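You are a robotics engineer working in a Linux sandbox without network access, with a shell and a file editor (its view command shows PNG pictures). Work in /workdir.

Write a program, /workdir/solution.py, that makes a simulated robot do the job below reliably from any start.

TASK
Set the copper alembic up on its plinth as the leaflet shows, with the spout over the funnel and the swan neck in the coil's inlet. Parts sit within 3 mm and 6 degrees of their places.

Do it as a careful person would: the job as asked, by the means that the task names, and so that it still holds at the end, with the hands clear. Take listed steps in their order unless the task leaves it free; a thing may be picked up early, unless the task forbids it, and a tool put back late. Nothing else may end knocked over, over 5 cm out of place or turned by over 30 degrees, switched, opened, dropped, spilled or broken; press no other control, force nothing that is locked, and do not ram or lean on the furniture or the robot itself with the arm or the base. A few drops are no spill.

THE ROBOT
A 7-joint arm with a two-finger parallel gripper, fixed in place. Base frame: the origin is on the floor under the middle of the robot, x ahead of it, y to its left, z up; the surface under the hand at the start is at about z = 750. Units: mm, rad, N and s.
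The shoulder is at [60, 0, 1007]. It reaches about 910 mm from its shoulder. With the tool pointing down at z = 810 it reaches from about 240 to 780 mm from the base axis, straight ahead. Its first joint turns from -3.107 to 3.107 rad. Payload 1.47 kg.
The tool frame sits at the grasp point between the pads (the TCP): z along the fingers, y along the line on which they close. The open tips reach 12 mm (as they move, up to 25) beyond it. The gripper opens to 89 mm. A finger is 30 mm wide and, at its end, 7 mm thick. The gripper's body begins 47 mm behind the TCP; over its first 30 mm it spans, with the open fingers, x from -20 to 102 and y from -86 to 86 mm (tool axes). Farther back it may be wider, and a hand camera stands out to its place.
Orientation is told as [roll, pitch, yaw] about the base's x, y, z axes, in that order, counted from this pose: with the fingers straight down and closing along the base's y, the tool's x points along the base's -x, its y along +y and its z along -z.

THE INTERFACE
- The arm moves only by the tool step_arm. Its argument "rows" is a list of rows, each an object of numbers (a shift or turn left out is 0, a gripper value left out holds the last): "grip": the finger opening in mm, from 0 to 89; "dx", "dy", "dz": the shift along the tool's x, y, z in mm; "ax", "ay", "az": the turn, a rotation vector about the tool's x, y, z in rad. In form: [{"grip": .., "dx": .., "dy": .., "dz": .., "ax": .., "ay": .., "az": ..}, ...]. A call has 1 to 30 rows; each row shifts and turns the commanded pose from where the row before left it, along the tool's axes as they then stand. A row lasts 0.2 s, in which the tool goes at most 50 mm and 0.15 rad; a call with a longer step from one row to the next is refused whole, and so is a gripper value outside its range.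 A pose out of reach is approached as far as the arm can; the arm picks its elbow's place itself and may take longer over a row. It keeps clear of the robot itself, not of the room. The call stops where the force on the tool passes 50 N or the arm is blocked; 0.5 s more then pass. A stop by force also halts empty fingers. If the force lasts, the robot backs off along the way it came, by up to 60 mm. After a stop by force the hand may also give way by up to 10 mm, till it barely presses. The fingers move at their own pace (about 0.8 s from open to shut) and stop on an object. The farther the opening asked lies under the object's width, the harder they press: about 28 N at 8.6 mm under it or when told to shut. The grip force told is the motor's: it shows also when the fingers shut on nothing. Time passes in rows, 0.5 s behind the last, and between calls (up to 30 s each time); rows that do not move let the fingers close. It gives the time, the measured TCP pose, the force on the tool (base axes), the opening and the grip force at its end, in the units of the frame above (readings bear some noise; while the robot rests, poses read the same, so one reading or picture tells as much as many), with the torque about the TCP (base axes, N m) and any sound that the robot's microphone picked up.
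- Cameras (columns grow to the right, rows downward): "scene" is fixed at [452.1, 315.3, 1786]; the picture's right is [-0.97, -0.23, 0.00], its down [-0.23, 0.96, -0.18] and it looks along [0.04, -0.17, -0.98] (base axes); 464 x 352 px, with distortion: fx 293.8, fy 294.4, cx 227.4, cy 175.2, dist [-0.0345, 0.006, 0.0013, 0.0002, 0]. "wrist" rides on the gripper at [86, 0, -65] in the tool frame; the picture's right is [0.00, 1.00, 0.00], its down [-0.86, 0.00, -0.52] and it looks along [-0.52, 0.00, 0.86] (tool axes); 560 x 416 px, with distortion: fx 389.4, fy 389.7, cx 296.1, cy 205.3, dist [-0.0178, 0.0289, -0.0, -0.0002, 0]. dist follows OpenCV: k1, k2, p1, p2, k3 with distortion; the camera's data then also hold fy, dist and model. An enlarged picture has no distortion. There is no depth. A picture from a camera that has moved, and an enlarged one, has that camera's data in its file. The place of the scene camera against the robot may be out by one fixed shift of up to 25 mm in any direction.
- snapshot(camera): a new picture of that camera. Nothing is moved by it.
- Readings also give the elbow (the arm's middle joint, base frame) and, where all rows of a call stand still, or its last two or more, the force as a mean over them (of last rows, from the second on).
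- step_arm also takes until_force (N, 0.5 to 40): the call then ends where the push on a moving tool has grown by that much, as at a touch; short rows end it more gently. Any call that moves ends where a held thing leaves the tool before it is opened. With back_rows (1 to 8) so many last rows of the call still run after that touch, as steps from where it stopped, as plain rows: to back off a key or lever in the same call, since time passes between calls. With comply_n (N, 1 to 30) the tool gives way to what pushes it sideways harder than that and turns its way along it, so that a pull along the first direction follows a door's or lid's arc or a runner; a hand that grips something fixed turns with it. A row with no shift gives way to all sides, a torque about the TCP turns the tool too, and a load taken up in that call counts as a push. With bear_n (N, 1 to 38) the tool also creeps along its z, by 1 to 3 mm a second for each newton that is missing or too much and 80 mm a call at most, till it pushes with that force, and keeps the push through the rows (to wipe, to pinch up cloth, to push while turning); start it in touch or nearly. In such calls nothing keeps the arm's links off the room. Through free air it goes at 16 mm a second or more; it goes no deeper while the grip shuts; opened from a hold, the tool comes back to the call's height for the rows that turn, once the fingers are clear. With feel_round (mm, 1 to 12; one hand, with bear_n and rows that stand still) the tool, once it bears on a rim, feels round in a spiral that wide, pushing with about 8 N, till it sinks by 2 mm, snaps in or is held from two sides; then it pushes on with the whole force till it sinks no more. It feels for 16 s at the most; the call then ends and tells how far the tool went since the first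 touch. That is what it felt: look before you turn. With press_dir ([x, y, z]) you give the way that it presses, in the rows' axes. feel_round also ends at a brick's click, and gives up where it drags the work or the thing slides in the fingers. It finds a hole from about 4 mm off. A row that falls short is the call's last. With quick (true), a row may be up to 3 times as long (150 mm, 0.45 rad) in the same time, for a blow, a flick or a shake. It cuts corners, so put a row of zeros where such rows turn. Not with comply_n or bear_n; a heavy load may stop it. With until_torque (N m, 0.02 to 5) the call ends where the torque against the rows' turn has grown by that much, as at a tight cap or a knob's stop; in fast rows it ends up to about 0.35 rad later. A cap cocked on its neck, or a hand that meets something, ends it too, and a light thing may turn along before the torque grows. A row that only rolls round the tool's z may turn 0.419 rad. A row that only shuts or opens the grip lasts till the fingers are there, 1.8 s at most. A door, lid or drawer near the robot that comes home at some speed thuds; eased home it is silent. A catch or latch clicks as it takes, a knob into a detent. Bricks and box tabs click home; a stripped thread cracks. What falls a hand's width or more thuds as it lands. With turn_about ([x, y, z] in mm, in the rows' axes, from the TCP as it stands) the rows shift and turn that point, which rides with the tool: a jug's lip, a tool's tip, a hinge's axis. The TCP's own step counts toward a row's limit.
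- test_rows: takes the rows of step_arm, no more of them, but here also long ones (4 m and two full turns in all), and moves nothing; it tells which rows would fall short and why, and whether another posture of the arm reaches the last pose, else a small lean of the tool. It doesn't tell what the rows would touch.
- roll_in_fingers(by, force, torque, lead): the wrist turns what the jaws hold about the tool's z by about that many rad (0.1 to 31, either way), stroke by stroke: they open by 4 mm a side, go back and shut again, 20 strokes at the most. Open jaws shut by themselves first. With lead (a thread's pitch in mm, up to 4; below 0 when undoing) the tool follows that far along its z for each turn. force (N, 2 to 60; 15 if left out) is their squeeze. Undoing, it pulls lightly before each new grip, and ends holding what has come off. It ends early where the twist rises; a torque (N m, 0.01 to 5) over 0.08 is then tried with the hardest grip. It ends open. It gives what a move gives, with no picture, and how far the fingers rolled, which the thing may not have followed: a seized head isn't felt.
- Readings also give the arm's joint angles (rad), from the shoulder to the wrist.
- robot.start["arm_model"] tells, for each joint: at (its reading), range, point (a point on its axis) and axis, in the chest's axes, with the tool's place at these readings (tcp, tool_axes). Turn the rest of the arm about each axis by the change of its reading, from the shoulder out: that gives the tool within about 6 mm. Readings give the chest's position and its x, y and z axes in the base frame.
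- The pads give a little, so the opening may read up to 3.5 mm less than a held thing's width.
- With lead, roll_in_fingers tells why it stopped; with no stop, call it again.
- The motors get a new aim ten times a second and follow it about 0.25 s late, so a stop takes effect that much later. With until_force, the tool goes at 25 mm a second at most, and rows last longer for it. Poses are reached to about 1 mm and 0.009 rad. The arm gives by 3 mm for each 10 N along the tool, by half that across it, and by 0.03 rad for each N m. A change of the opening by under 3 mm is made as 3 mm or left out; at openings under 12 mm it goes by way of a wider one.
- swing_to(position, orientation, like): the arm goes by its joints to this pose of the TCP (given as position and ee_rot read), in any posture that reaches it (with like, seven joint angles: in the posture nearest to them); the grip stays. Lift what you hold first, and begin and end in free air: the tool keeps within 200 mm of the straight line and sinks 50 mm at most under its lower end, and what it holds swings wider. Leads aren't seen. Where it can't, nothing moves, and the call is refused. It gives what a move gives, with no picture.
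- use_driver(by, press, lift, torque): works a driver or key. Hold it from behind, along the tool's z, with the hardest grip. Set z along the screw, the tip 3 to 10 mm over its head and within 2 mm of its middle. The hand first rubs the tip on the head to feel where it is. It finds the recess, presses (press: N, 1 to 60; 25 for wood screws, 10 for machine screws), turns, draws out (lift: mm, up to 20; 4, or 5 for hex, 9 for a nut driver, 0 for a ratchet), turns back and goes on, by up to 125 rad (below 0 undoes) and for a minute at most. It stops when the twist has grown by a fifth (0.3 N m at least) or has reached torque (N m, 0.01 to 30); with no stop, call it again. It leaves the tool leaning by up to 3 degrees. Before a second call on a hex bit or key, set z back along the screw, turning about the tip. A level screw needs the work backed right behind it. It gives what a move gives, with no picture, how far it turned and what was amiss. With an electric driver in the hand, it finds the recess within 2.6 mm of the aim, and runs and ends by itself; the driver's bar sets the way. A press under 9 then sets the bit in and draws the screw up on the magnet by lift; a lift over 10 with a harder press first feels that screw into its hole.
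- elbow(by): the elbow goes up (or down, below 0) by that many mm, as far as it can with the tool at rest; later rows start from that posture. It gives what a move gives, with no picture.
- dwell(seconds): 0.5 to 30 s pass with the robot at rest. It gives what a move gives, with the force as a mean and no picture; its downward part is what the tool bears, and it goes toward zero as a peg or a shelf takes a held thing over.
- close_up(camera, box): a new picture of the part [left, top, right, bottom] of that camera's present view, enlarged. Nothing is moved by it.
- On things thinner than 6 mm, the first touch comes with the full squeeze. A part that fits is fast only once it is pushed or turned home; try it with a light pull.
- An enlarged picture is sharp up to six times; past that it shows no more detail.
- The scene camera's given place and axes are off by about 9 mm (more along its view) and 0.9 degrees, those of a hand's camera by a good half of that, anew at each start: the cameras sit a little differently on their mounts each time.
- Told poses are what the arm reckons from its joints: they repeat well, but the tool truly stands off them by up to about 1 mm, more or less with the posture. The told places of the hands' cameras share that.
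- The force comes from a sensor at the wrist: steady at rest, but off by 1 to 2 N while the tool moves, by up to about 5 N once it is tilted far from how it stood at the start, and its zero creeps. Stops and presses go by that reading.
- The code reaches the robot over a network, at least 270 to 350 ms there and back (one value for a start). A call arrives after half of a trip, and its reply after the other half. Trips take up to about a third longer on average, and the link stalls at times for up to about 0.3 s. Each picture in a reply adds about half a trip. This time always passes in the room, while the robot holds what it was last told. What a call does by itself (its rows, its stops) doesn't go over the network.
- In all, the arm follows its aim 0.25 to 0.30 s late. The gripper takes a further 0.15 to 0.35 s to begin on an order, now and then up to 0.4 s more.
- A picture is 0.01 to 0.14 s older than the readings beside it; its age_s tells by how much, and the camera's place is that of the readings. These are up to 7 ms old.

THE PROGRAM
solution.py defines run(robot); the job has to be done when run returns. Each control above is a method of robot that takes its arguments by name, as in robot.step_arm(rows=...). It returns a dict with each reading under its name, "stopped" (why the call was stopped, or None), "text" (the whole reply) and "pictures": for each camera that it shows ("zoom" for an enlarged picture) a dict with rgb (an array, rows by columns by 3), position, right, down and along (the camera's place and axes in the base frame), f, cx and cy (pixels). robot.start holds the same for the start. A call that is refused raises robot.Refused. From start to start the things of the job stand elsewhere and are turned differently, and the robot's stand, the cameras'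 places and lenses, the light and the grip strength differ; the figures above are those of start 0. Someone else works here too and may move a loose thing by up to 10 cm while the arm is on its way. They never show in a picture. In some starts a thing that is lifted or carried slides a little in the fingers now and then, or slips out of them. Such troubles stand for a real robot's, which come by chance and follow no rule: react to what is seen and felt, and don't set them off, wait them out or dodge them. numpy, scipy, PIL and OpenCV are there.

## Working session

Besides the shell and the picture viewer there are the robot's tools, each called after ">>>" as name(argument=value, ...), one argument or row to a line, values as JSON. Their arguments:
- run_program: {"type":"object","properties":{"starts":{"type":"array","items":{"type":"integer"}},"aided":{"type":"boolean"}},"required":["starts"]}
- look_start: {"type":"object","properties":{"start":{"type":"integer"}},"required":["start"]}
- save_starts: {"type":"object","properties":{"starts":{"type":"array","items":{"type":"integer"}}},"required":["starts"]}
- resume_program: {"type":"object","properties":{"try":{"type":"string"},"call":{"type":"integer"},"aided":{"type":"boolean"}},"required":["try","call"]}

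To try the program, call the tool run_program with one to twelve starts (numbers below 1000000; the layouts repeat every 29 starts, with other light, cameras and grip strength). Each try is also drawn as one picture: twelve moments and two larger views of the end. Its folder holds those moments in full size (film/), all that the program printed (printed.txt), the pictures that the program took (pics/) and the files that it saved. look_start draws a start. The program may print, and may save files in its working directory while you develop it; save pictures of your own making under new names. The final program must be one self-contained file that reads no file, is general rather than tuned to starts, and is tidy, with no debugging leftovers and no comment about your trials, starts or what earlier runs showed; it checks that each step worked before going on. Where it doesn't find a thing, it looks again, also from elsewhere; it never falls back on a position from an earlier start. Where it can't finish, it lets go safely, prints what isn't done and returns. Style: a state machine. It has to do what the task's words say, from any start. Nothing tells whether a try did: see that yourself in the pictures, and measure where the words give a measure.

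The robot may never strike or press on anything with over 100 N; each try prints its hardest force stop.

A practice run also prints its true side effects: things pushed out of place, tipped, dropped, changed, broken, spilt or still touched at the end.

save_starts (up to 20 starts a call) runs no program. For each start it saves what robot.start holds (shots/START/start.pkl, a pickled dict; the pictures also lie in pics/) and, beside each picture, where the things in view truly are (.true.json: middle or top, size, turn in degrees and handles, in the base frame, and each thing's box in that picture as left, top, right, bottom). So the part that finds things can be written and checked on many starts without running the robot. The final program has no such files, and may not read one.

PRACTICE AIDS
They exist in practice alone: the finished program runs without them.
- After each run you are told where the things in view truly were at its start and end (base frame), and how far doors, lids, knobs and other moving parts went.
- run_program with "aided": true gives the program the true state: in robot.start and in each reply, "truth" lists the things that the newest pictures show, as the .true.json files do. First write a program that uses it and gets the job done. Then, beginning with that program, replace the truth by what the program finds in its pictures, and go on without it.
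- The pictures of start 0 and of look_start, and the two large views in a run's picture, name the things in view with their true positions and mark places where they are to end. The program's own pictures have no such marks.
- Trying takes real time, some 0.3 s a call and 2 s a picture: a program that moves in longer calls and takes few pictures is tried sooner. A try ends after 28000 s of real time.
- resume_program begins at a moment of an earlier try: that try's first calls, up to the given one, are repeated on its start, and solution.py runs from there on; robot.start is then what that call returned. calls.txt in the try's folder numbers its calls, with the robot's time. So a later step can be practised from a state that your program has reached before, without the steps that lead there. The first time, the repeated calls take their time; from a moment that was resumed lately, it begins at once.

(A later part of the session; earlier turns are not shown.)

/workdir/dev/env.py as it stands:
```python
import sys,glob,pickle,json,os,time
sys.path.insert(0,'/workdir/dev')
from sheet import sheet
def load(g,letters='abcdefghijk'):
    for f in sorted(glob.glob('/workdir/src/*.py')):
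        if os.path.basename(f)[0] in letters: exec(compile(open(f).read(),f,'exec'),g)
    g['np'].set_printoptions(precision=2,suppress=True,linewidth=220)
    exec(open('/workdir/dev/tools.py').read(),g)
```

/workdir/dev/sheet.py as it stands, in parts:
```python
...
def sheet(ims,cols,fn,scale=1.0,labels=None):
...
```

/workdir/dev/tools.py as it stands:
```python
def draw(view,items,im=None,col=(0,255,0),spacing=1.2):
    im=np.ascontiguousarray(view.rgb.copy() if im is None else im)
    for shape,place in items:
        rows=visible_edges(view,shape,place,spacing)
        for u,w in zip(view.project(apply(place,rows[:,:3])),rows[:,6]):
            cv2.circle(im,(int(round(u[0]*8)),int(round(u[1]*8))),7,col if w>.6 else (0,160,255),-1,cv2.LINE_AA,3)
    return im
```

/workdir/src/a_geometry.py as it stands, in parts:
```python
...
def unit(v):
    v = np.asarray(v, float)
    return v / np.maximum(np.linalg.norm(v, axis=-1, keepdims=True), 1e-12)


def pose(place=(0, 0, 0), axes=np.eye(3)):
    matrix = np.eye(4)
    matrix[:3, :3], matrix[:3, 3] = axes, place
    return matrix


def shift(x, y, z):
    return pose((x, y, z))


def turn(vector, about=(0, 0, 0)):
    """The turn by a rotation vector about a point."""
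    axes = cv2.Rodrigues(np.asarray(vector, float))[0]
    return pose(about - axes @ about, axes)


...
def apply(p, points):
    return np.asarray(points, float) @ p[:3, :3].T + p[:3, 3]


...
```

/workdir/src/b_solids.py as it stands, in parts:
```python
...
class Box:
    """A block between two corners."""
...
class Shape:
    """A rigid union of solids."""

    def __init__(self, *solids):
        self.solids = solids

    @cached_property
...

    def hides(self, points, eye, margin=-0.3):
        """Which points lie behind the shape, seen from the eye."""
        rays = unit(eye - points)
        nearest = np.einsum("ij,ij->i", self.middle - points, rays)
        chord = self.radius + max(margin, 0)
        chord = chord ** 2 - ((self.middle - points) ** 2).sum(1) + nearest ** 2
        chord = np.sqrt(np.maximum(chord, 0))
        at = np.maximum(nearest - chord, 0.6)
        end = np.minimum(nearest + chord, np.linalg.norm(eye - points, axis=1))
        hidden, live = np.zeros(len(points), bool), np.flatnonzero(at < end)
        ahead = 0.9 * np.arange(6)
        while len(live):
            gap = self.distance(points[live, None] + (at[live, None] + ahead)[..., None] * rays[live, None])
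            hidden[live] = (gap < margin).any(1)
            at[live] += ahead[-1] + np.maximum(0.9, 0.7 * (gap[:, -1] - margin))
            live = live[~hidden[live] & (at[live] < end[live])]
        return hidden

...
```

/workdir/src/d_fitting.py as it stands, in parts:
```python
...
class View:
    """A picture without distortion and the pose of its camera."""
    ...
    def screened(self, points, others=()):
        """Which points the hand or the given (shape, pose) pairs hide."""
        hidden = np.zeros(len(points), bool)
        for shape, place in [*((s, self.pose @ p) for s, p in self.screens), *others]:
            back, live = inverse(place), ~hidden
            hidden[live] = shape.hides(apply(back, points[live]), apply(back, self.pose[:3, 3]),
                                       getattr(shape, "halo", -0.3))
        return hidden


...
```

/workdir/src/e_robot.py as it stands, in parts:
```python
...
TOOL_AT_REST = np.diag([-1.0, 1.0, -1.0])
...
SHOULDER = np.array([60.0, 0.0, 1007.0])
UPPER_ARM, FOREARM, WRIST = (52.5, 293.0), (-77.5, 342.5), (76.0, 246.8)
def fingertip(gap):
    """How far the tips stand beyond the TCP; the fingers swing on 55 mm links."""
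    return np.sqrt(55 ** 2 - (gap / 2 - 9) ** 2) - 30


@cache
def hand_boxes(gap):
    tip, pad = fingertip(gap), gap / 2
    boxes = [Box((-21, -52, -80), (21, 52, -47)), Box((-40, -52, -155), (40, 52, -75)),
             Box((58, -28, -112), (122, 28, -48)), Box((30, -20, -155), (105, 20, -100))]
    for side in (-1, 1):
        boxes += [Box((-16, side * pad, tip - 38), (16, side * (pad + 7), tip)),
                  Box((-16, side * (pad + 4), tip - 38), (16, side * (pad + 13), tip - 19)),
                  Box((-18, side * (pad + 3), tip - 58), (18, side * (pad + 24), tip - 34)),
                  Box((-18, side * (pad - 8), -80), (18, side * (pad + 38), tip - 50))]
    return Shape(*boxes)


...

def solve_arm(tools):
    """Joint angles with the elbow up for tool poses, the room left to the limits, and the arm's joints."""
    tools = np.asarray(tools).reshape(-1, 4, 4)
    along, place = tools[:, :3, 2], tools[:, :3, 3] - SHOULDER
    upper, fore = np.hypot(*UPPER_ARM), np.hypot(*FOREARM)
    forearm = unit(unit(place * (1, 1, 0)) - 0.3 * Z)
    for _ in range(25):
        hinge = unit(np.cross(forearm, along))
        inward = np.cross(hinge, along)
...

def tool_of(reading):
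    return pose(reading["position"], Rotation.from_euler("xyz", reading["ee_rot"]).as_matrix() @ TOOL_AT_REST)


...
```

View /workdir/start0/pics/000_scene.png

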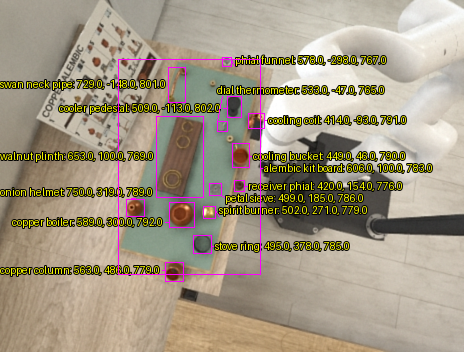

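```bash
cd /workdir && ls view runs/009_start3 runs/008_start1 runs/008_start1/pics | head -80; python -c "
import json
d=json.load(open('shots/0/pics/000_scene.true.json'))
print(json.dumps(d)[:3500])"
```

```text
runs/008_start1:
calls.txt
film
film.png
out.pkl
pics
printed.txt
solution.py
x.npy

runs/008_start1/pics:
000_scene.json
000_scene.png
000_wrist.json
000_wrist.png
006_scene.json
006_scene.png
009_wrist.json
009_wrist.png
013_wrist.json
013_wrist.png
017_wrist.json
017_wrist.png
020_wrist.json
020_wrist.png
024_wrist.json
024_wrist.png
029_wrist.json
029_wrist.png
030_zoom.json
030_zoom.png
031_zoom.json
031_zoom.png
038_wrist.json
038_wrist.png
039_zoom.json
039_zoom.png
040_zoom.json
040_zoom.png
046_wrist.json
046_wrist.png
047_zoom.json
047_zoom.png
048_zoom.json
048_zoom.png
055_wrist.json
055_wrist.png
056_zoom.json
056_zoom.png
057_zoom.json
057_zoom.png
063_wrist.json
063_wrist.png
064_zoom.json
064_zoom.png
065_zoom.json
065_zoom.png
069_wrist.json
069_wrist.png
070_zoom.json
070_zoom.png
071_zoom.json
071_zoom.png
075_wrist.json
075_wrist.png
076_zoom.json
076_zoom.png
077_zoom.json
077_zoom.png
078_zoom.json
078_zoom.png
079_zoom.json
079_zoom.png
083_wrist.json
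083_wrist.png
084_zoom.json
084_zoom.png
085_zoom.json
085_zoom.png
086_zoom.json
{"time_s": 0.0, "things": [{"name": "spirit burner", "centre": [502.0, 271.0, 779.0], "size": [40.0, 40.0, 41.0], "yaw": -141.0, "tilt": 0, "foot_top_z": [759.0, 800.0], "box": [203, 206, 215, 218]}, {"name": "stove ring", "centre": [495.0, 378.0, 785.0], "size": [58.0, 58.0, 52.0], "yaw": -161.0, "tilt": 0, "foot_top_z": [759.0, 811.0], "box": [193, 235, 211, 253]}, {"name": "copper boiler", "centre": [589.0, 300.0, 792.0], "size": [86.0, 86.0, 67.0], "yaw": -2.0, "tilt": 0, "foot_top_z": [759.0, 826.0], "box": [169, 202, 194, 227]}, {"name": "copper column", "centre": [563.0, 486.0, 779.0], "size": [50.0, 50.0, 48.0], "yaw": -66.0, "tilt": 18, "foot_top_z": [746.0, 812.0], "box": [165, 262, 183, 281]}, {"name": "petal sieve", "centre": [499.0, 185.0, 786.0], "size": [41.0, 41.0, 55.0], "yaw": 81.0, "tilt": 0, "foot_top_z": [759.0, 814.0], "box": [209, 183, 221, 195]}, {"name": "onion helmet", "centre": [750.0, 319.0, 789.0], "size": [58.0, 55.0, 60.0], "yaw": 158.0, "tilt": 0, "foot_top_z": [759.0, 819.0], "box": [126, 199, 144, 216]}, {"name": "cooler pedestal", "centre": [509.0, -113.0, 802.0], "size": [50.0, 50.0, 86.0], "yaw": -76.0, "tilt": 0, "foot_top_z": [759.0, 845.0], "box": [227, 96, 241, 117]}, {"name": "receiver phial", "centre": [420.0, 154.0, 776.0], "size": [32.0, 32.0, 52.0], "yaw": 125.0, "tilt": 0, "foot_top_z": [750.0, 802.0], "box": [234, 180, 244, 191]}, {"name": "phial funnel", "centre": [578.0, -298.0, 767.0], "size": [32.0, 32.0, 34.0], "yaw": -9.0, "tilt": 0, "foot_top_z": [750.0, 784.0], "box": [222, 57, 231, 66]}, {"name": "cooling bucket", "centre": [449.0, 46.0, 790.0], "size": [91.0, 57.0, 62.0], "yaw": -60.0, "tilt": 0, "foot_top_z": [759.0, 821.0], "box":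 [232, 143, 249, 167]}, {"name": "cooling coil", "centre": [414.0, -93.0, 791.0], "size": [49.0, 47.0, 74.0], "yaw": 27.0, "tilt": 13, "foot_top_z": [748.0, 835.0], "box": [248, 113, 264, 128]}, {"name": "swan neck pipe", "centre": [729.0, -148.0, 801.0], "size": [154.0, 18.0, 84.0], "yaw": -90.0, "tilt": 0, "foot_top_z": [759.0, 843.0], "box": [168, 67, 185, 102]}, {"name": "dial thermometer", "centre": [533.0, -47.0, 765.0], "size": [28.0, 12.0, 45.0], "yaw": 154.0, "tilt": 90, "foot_top_z": [759.0, 771.0], "box": [217, 121, 227, 131]}, {"name": "alembic kit board", "centre": [606.0, 100.0, 783.0], "size": [740.0, 335.0, 65.0], "yaw": -90.0, "tilt": 0, "foot_top_z": [750.0, 815.0], "box": [118, 59, 260, 274]}, {"name": "walnut plinth", "centre": [653.0, 100.0, 769.0], "size": [280.0, 100.0, 20.0], "yaw": -90.0, "tilt": 0, "foot_top_z": [759.0, 779.0], "box": [156, 116, 203, 197]}]}
```

```bash
cd /workdir && cat dev/sheet.py; cat > /tmp/v.py <<'E'
import sys; sys.path.insert(0,'/workdir/dev')
from env import *; load(globals(),'abcde')
T,L=pickle.load(open('runs/008_start12/out.pkl','rb'))
print([ (i,l[0]) for i,l in enumerate(L)][:70])
ims=[View(l[2]).rgb for l in L if 'dist' in l[2]]
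print(len(ims))
sheet(ims[:12],3,'a.png',1.0)
E
python /tmp/v.py; ls view
```

```text
import pickle,sys,numpy as np,cv2
def sheet(ims,cols,fn,scale=1.0,labels=None):
    ims=[cv2.resize(i,None,fx=scale,fy=scale,interpolation=cv2.INTER_AREA) for i in ims]
    H=max(i.shape[0] for i in ims);W=max(i.shape[1] for i in ims)
    rows=(len(ims)+cols-1)//cols
    M=np.zeros((rows*H,cols*W,3),np.uint8)
    for k,i in enumerate(ims):
        i=np.ascontiguousarray(i[:,:,::-1])
        if labels: cv2.putText(i,str(labels[k]),(4,16),0,0.5,(0,0,255),1,cv2.LINE_AA)
        M[k//cols*H:k//cols*H+i.shape[0],k%cols*W:k%cols*W+i.shape[1]]=i
    cv2.imwrite(fn,M)
if __name__=='__main__':
    out=pickle.load(open(sys.argv[1],'rb'))
    sheet([o[2]['rgb'][::-1,::-1] for o in out],int(sys.argv[2]),'view/s.png',float(sys.argv[3]),[f'{k} {o[0]}' for k,o in enumerate(out)])
[(0, 'fingers'), (1, 'fingers'), (2, 'fingers'), (3, 'fingers'), (4, 'fingers'), (5, 'full'), (6, 'rings'), (7, 'rings'), (8, 'full'), (9, 'rings'), (10, 'rings'), (11, 'full'), (12, 'rings'), (13, 'rings'), (14, 'full'), (15, 'rings'), (16, 'rings'), (17, 'full'), (18, 'rings'), (19, 'rings'), (20, 'full'), (21, 'rings'), (22, 'rings'), (23, 'full'), (24, 'boiler'), (25, 'column'), (26, 'helmet'), (27, 'phial'), (28, 'full'), (29, 'ring'), (30, 'boiler'), (31, 'column'), (32, 'helmet'), (33, 'full'), (34, 'ring'), (35, 'boiler'), (36, 'column'), (37, 'helmet'), (38, 'full'), (39, 'ring'), (40, 'boiler'), (41, 'column'), (42, 'helmet'), (43, 'full'), (44, 'pedestal'), (45, 'funnel'), (46, 'bucket'), (47, 'coil'), (48, 'pipe'), (49, 'thermometer'), (50, 'full'), (51, 'pedestal'), (52, 'funnel'), (53, 'bucket'), (54, 'coil'), (55, 'full'), (56, 'pedestal'), (57, 'funnel'), (58, 'bucket'), (59, 'coil'), (60, 'pipe'), (61, 'full'),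 (62, 'pedestal'), (63, 'funnel'), (64, 'bucket'), (65, 'coil'), (66, 'pipe'), (67, 'thermometer'), (68, 'full'), (69, 'burner')]
21
leaf.png
leafA.png
leafB.png
leaf_s.png
m_scene_0.png
m_scene_12.png
m_wrist_0.png
m_wrist_18.png
m_wrist_9.png
s.png
s2.png
```

```bash
cd /workdir && cat > /tmp/v.py <<'E'
import sys; sys.path.insert(0,'/workdir/dev')
from env import *; load(globals(),'abcde')
T,L=pickle.load(open('runs/008_start12/out.pkl','rb'))
ims=[View(l[2]).rgb for l in L if 'dist' in l[2]]
sheet([ims[i] for i in (0,2,4,5,8,11,14,15,19)],3,'view/a.png',1.0)
E
python /tmp/v.py; rm -f a.png
```

```text
(no output)
```

View /workdir/view/a.png

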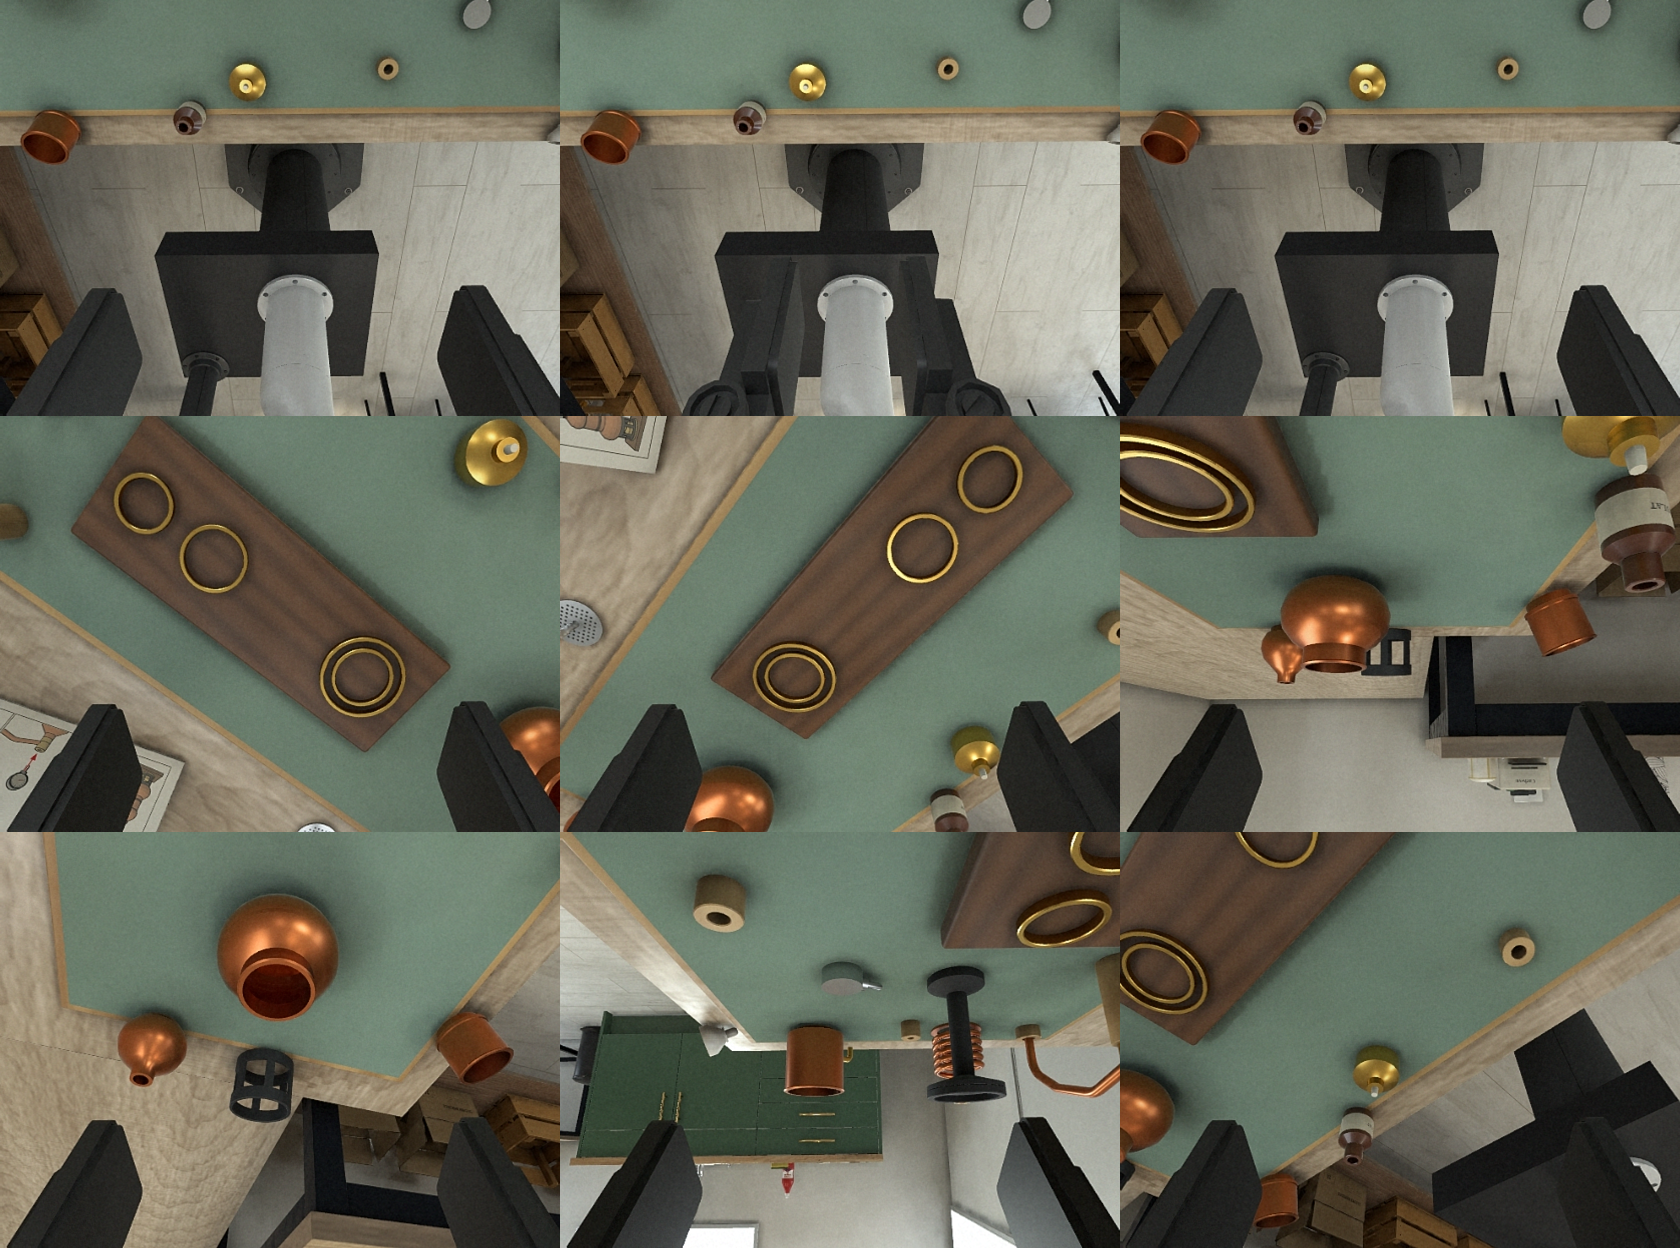

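View /workdir/view/leaf.png

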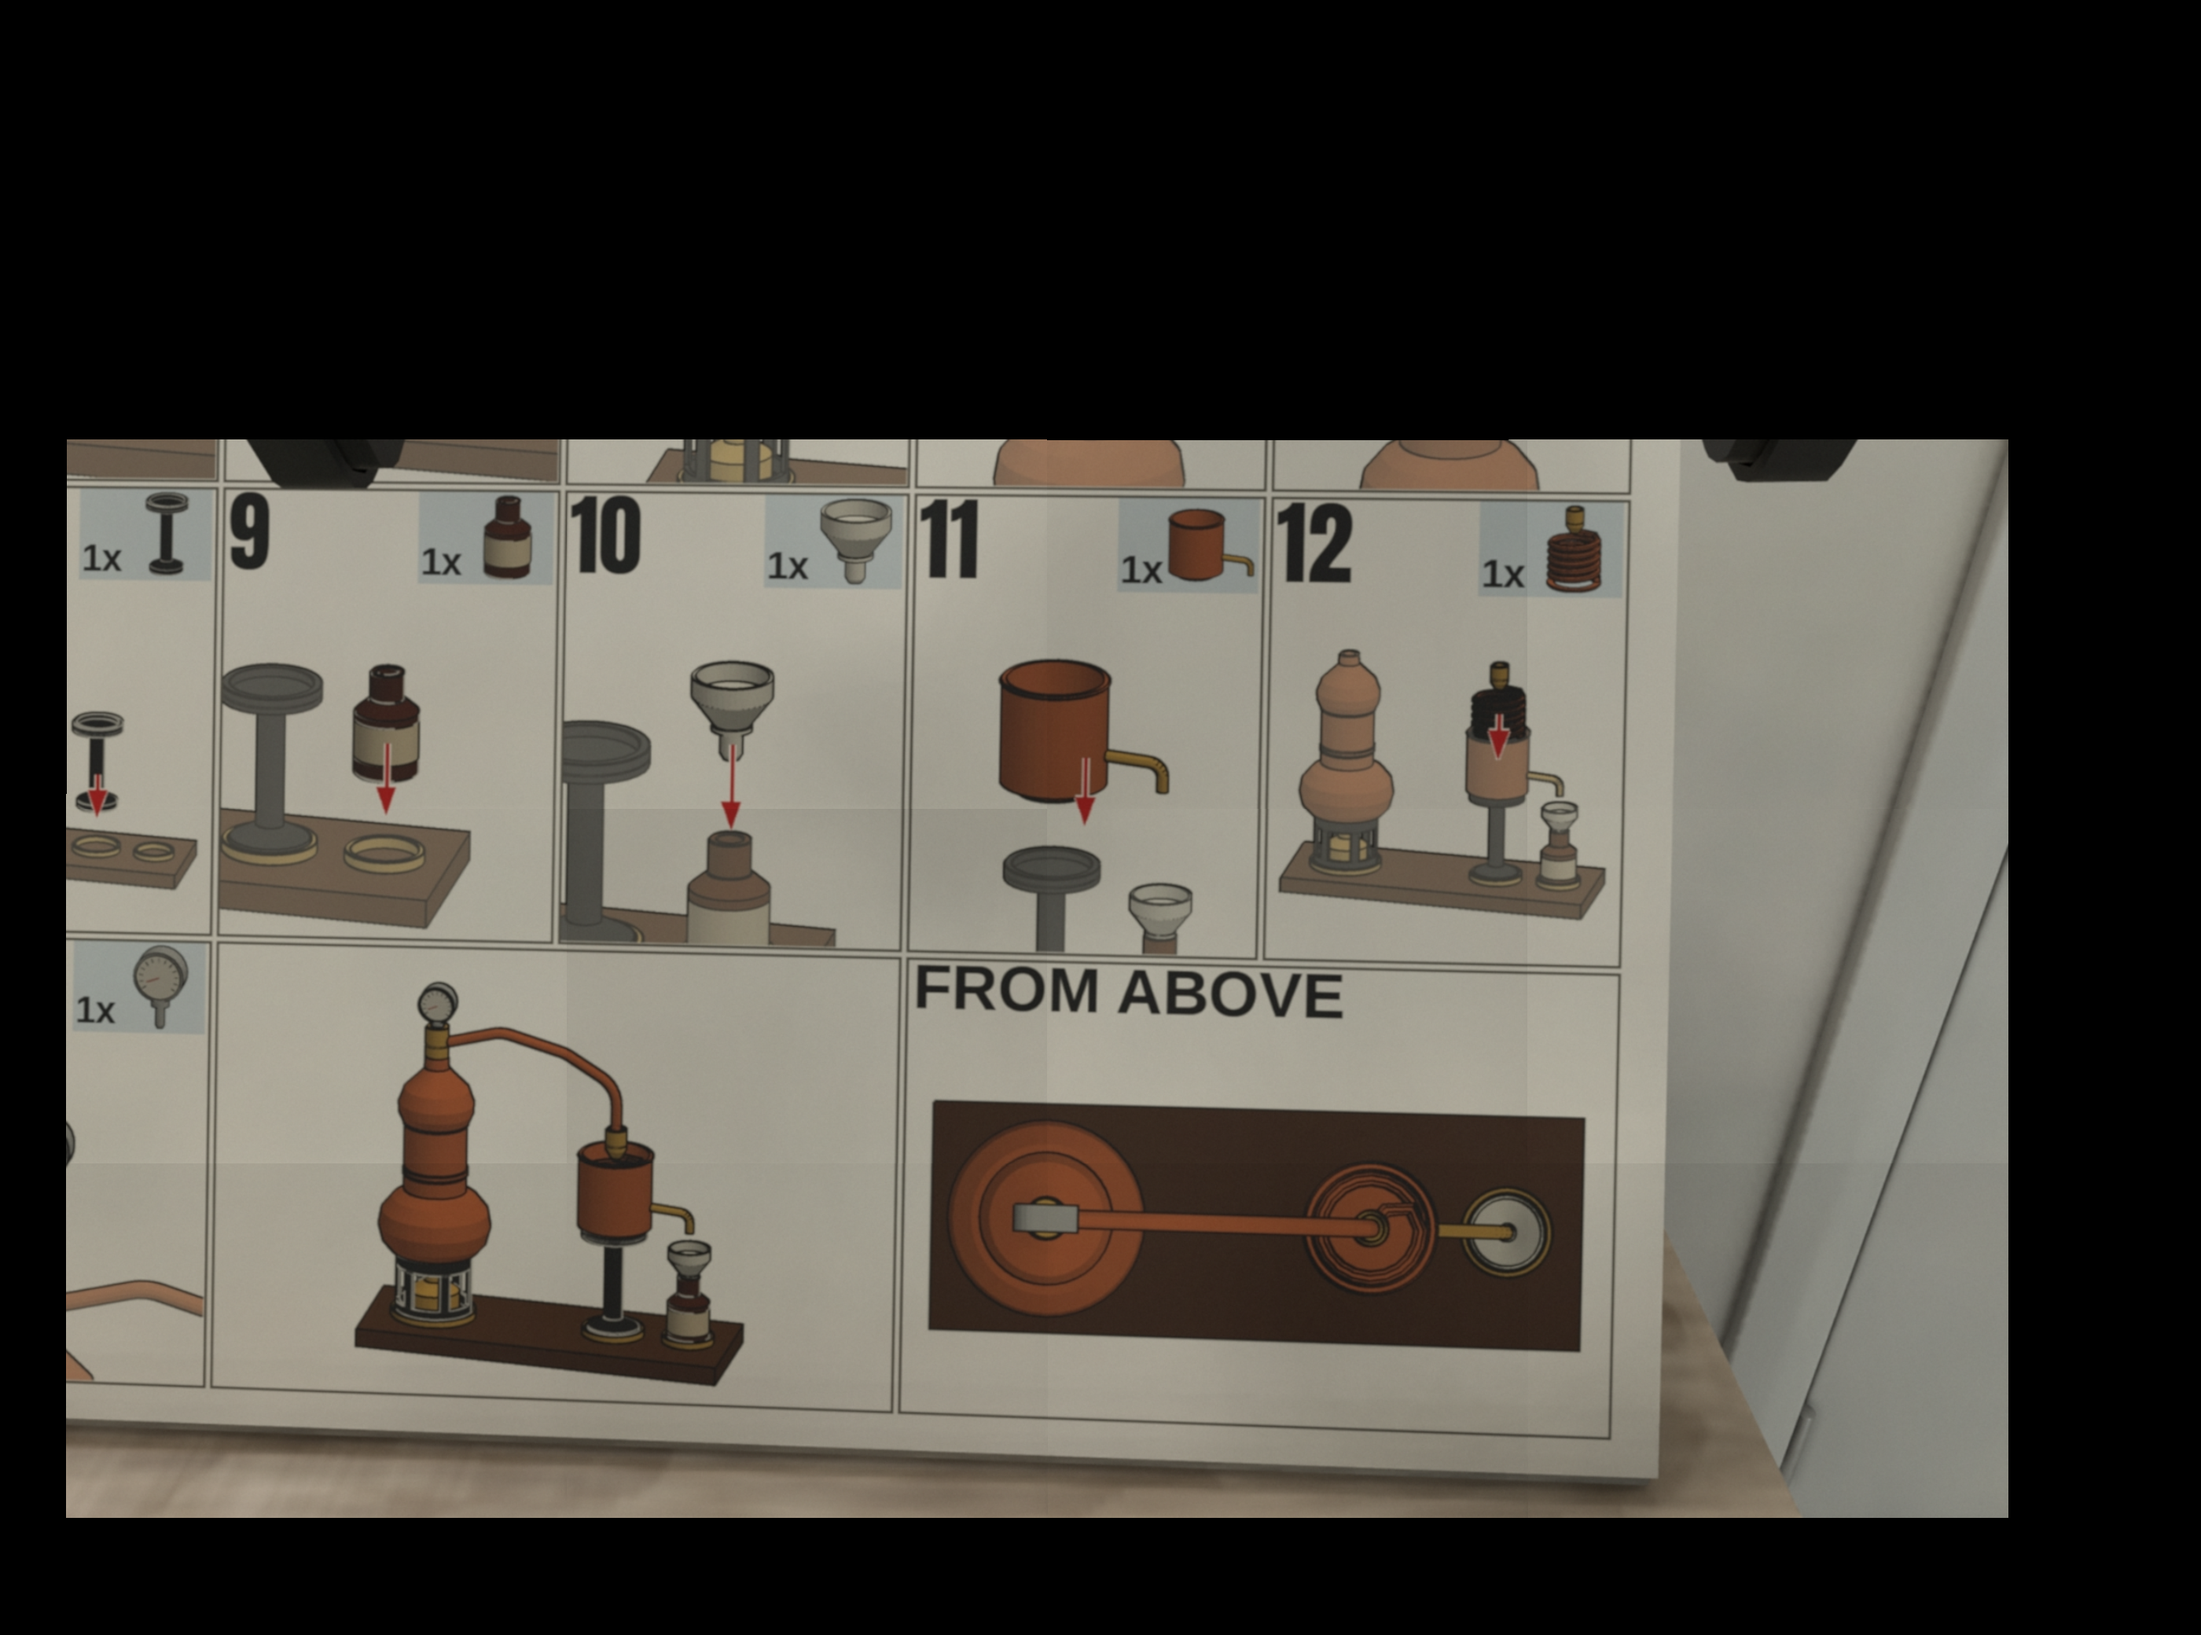

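```bash
cd /workdir
python - <<'E'
import pickle,numpy as np
s=pickle.load(open('/workdir/shots/0/start.pkl','rb'))
print(s.keys()); print(s['arm_model'])
import glob,json
for k in (0,5,11,23,27,33):
    d=json.load(open(f'/workdir/shots/{k}/pics/000_scene.true.json'))
    print(k,[(t['centre'],t['size'],t['yaw'],t['tilt'],t['foot_top_z']) for t in d['things'] if 'leaflet' in t['name'] or 'plinth' in t['name']])
E
```

```text
dict_keys(['stopped', 'text', 'time_s', 'position', 'ee_rot', 'ft_force', 'torque', 'finger_gap', 'gripper_force', 'joint angles', 'elbow', 'chest position', 'chest axes', 'pictures', 'arm_model'])
{'at': [1.25262, -0.65153, -0.64246, 2.0663, -0.37298, 1.61879, -2.44433], 'range': [[-3.05433, 3.05433], [-2.02458, 2.05949], [-3.05433, 3.05433], [-0.05236, 3.15905], [-3.05433, 3.05433], [-1.65806, 3.10669], [-3.05433, 3.05433]], 'point': [[60.0, 0.0, 0.0], [60.0, 0.0, 0.0], [4.4, -168.8, 233.0], [44.7, -146.8, 258.5], [322.5, 48.8, 347.4], [322.5, 48.8, 347.4], [380.9, 97.5, 250.5]], 'axis': [[0.0, 0.0, 1.0], [-0.9498, 0.3129, 0.0], [-0.1897, -0.5759, 0.7952], [-0.6114, 0.703, 0.3633], [0.7661, 0.6409, 0.0491], [-0.6416, 0.767, -0.0007], [0.0013, 0.0001, -1.0]], 'slides': [False, False, False, False, False, False, False], 'tcp': [381.1, 97.6, 100.7], 'tool_axes': [[-1.0, 0.0007, -0.0013], [0.0007, 1.0, 0.0001], [0.0013, 0.0001, -1.0]]}
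0 [([653.0, 100.0, 769.0], [280.0, 100.0, 20.0], -90.0, 0, [759.0, 779.0])]
5 [([553.0, 0.0, 769.0], [280.0, 100.0, 20.0], -90.0, 0, [759.0, 779.0]), ([806.0, -186.0, 883.0], [420.0, 193.0, 265.0], -87.0, 0, [750.0, 1015.0])]
11 [([553.0, 0.0, 769.0], [280.0, 100.0, 20.0], -90.0, 0, [759.0, 779.0])]
23 [([462.0, 321.0, 769.0], [280.0, 100.0, 20.0], -45.0, 0, [759.0, 779.0])]
27 [([391.0, 391.0, 769.0], [280.0, 100.0, 20.0], -45.0, 0, [759.0, 779.0]), ([712.0, 453.0, 883.0], [420.0, 193.0, 265.0], -47.0, 0, [750.0, 1015.0])]
33 [([703.0, 0.0, 769.0], [280.0, 100.0, 20.0], -90.0, 0, [759.0, 779.0])]
```

View /workdir/view/m_scene_12.png

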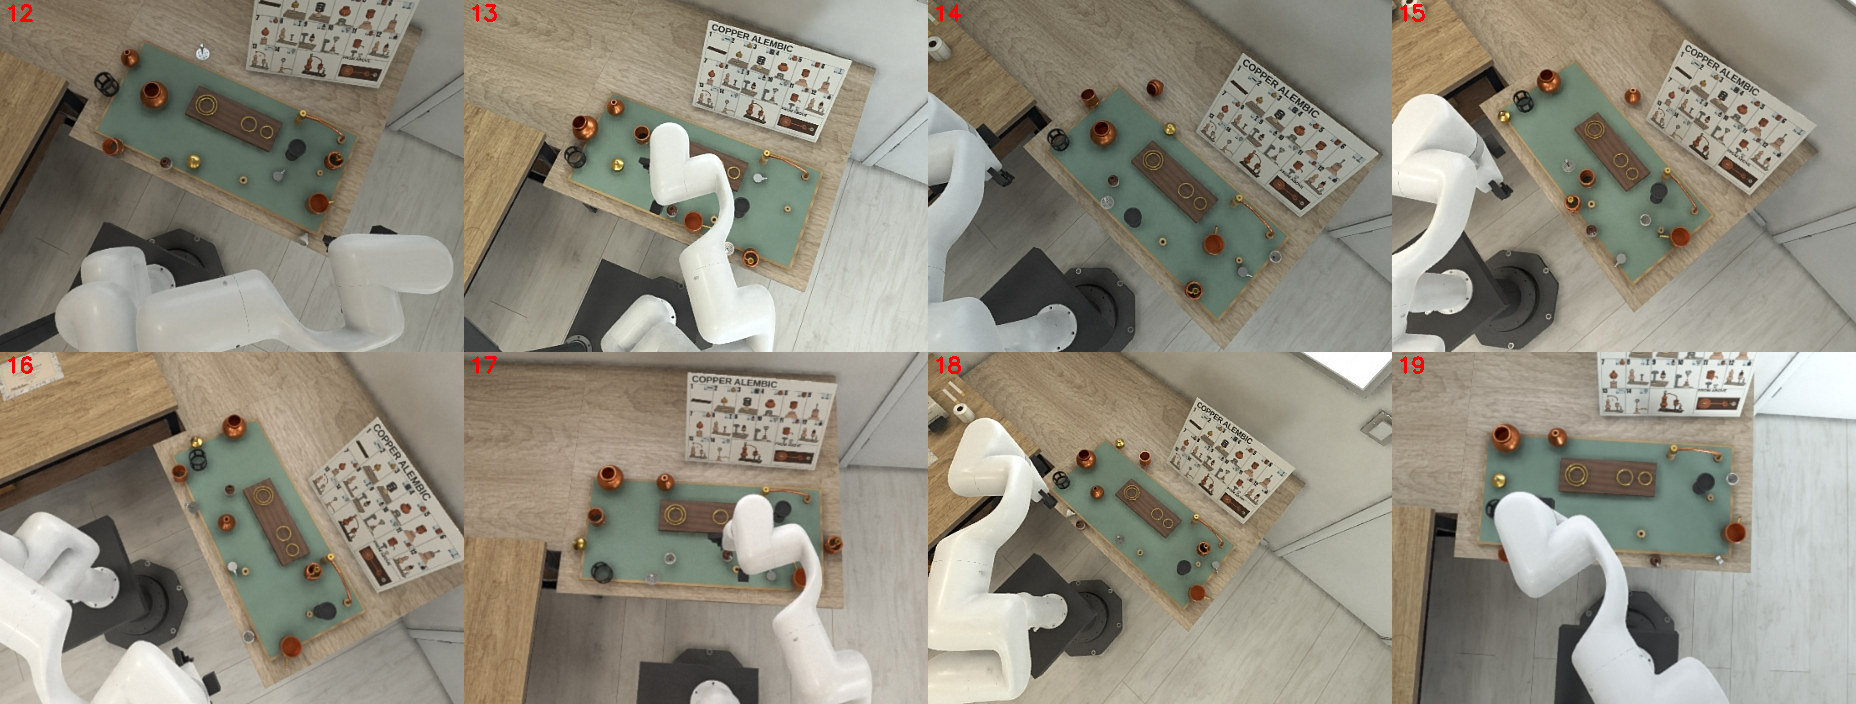

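```bash
cd /workdir && python - <<'E'
import re
s=open('src/b_solids.py').read()
s=s.replace('''    def __init__(self, *solids):
        self.solids = solids
''','''    def __init__(self, *solids, halo=-0.3):
        self.solids, self.halo = solids, halo
''')
s=s.replace('''    def hides(self, points, eye, margin=-0.3):
        """Which points lie behind the shape, seen from the eye."""
        rays = unit(eye - points)
        nearest = np.einsum("ij,ij->i", self.middle - points, rays)
        chord = self.radius + max(margin, 0)
        chord = chord ** 2 - ((self.middle - points) ** 2).sum(1) + nearest ** 2
''','''    def hides(self, points, eye):
        """Which points lie behind the shape, grown by its halo, seen from the eye."""
        rays = unit(eye - points)
        nearest = np.einsum("ij,ij->i", self.middle - points, rays)
        chord = (self.radius + self.halo) ** 2 - ((self.middle - points) ** 2).sum(1) + nearest ** 2
''').replace("(gap < margin).any(1)","(gap < self.halo).any(1)").replace("(gap[:, -1] - margin)","(gap[:, -1] - self.halo)")
open('src/b_solids.py','w').write(s)
s=open('src/d_fitting.py').read()
s=s.replace('''            hidden[live] = shape.hides(apply(back, points[live]), apply(back, self.pose[:3, 3]),
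                                       getattr(shape, "halo", -0.3))
''','''            hidden[live] = shape.hides(apply(back, points[live]), apply(back, self.pose[:3, 3]))
''')
open('src/d_fitting.py','w').write(s)

s=open('src/e_robot.py').read()
a=s.index('@cache\ndef hand_boxes');b=s.index('def solve_arm')
s=s[:a]+'''class Hand:
    """The gripper and its camera at one opening, as blocks in the tool's frame."""

    def __init__(self, gap):
        tip, pad = fingertip(gap), gap / 2
        self.blocks = np.array([
            [(-15, pad, tip - 38), (15, pad + 7, tip)],
            [(-15, pad + 4, tip - 38), (15, pad + 13, tip - 19)],
            [(-18, pad + 3, tip - 58), (18, pad + 24, tip - 34)],
            [(-19, pad - 8, -80), (19, pad + 41, tip - 50)],
            [(-21, -52, -80), (21, 52, -47)],
            [(-50, -55, -160), (45, 55, -77)],
            [(66, -22, -100), (108, 22, -46)],
            [(30, -14, -150), (95, 14, -70)]], np.float32)
        corners = np.array(list(itertools.product((0, 1), repeat=3)))
        corners = self.blocks[:, corners, np.arange(3)].reshape(-1, 3)
        self.corners = np.r_[corners, corners * (1, -1, 1)]
        self.fingers = Shape(*(Box(*(block * (1, side, 1))) for block in self.blocks[:4] for side in (-1, 1)),
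                             halo=1.2)

    def distance(self, points):
        points = np.c_[points[:, 0], np.abs(points[:, 1]), points[:, 2]].astype(np.float32).T[:, None]
        out = np.maximum(self.blocks[:, 0].T[..., None] - points, points - self.blocks[:, 1].T[..., None])
        return (np.sqrt((np.maximum(out, 0) ** 2).sum(0)) + np.minimum(out.max(0), 0)).min(0)


@cache
def hand(gap):
    return Hand(gap)


'''+s[b:]
a=s.index('def tool_of')
s=s[:a]+'''def tool_at(joints):
    """The tool's pose at joint angles as solve_arm gives them."""
    swivel, shoulder, _, elbow, roll, pitch, twist = joints
    return (pose(SHOULDER) @ turn(swivel * Z) @ turn(shoulder * Y) @ shift(UPPER_ARM[0], 0, UPPER_ARM[1])
            @ turn(elbow * Y) @ shift(FOREARM[0], 0, FOREARM[1]) @ turn(roll * Z) @ turn(pitch * Y)
            @ shift(-WRIST[0], 0, WRIST[1]) @ turn((twist + np.pi) * Z))


'''+s[a:]
open('src/e_robot.py','w').write(s)
E
cat > /tmp/t.py <<'E'
import sys; sys.path.insert(0,'/workdir/dev')
from env import *; load(globals(),'abcde')
rng=np.random.default_rng(0)
for i in range(6):
    t=pose((rng.uniform(400,700),rng.uniform(-300,300),900))@turn(rng.normal(size=3)*.3)@turn(Z*(np.pi+rng.normal()))@pose((0,0,0),TOOL_AT_REST)
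    q,room,_=solve_arm(t)
    print(q,room,(tool_at(q[0])-t)[:3].ravel())
E
python /tmp/t.py
```

```text
[[-0.32  0.38  0.    1.73  0.2   1.11 -0.62]] [0.81] [ 0. -0. -0.  0. -0. -0.  0. -0. -0. -0. -0.  0.]
[[ 0.35  0.17  0.    2.12 -0.58  0.67  0.93]] [0.37] [ 0.  0.  0.  0.  0.  0.  0.  0.  0. -0.  0.  0.]
[[-0.37  0.5   0.    1.67 -0.46  0.7   0.43]] [0.4] [ 0.  0. -0. -0.  0.  0.  0.  0. -0.  0.  0. -0.]
[[-0.09  0.28  0.    1.86 -0.03  1.42 -0.23]] [1.] [-0.  0.  0.  0.  0.  0. -0.  0.  0. -0.  0.  0.]
[[-0.08  0.12  0.    2.2  -0.4   0.58  0.15]] [0.28] [-0.  0. -0.  0.  0.  0.  0.  0. -0.  0.  0. -0.]
[[-0.09  0.45  0.    1.61 -0.07  1.24 -0.49]] [0.94] [-0. -0. -0.  0.  0.  0.  0.  0. -0. -0.  0.  0.]
```

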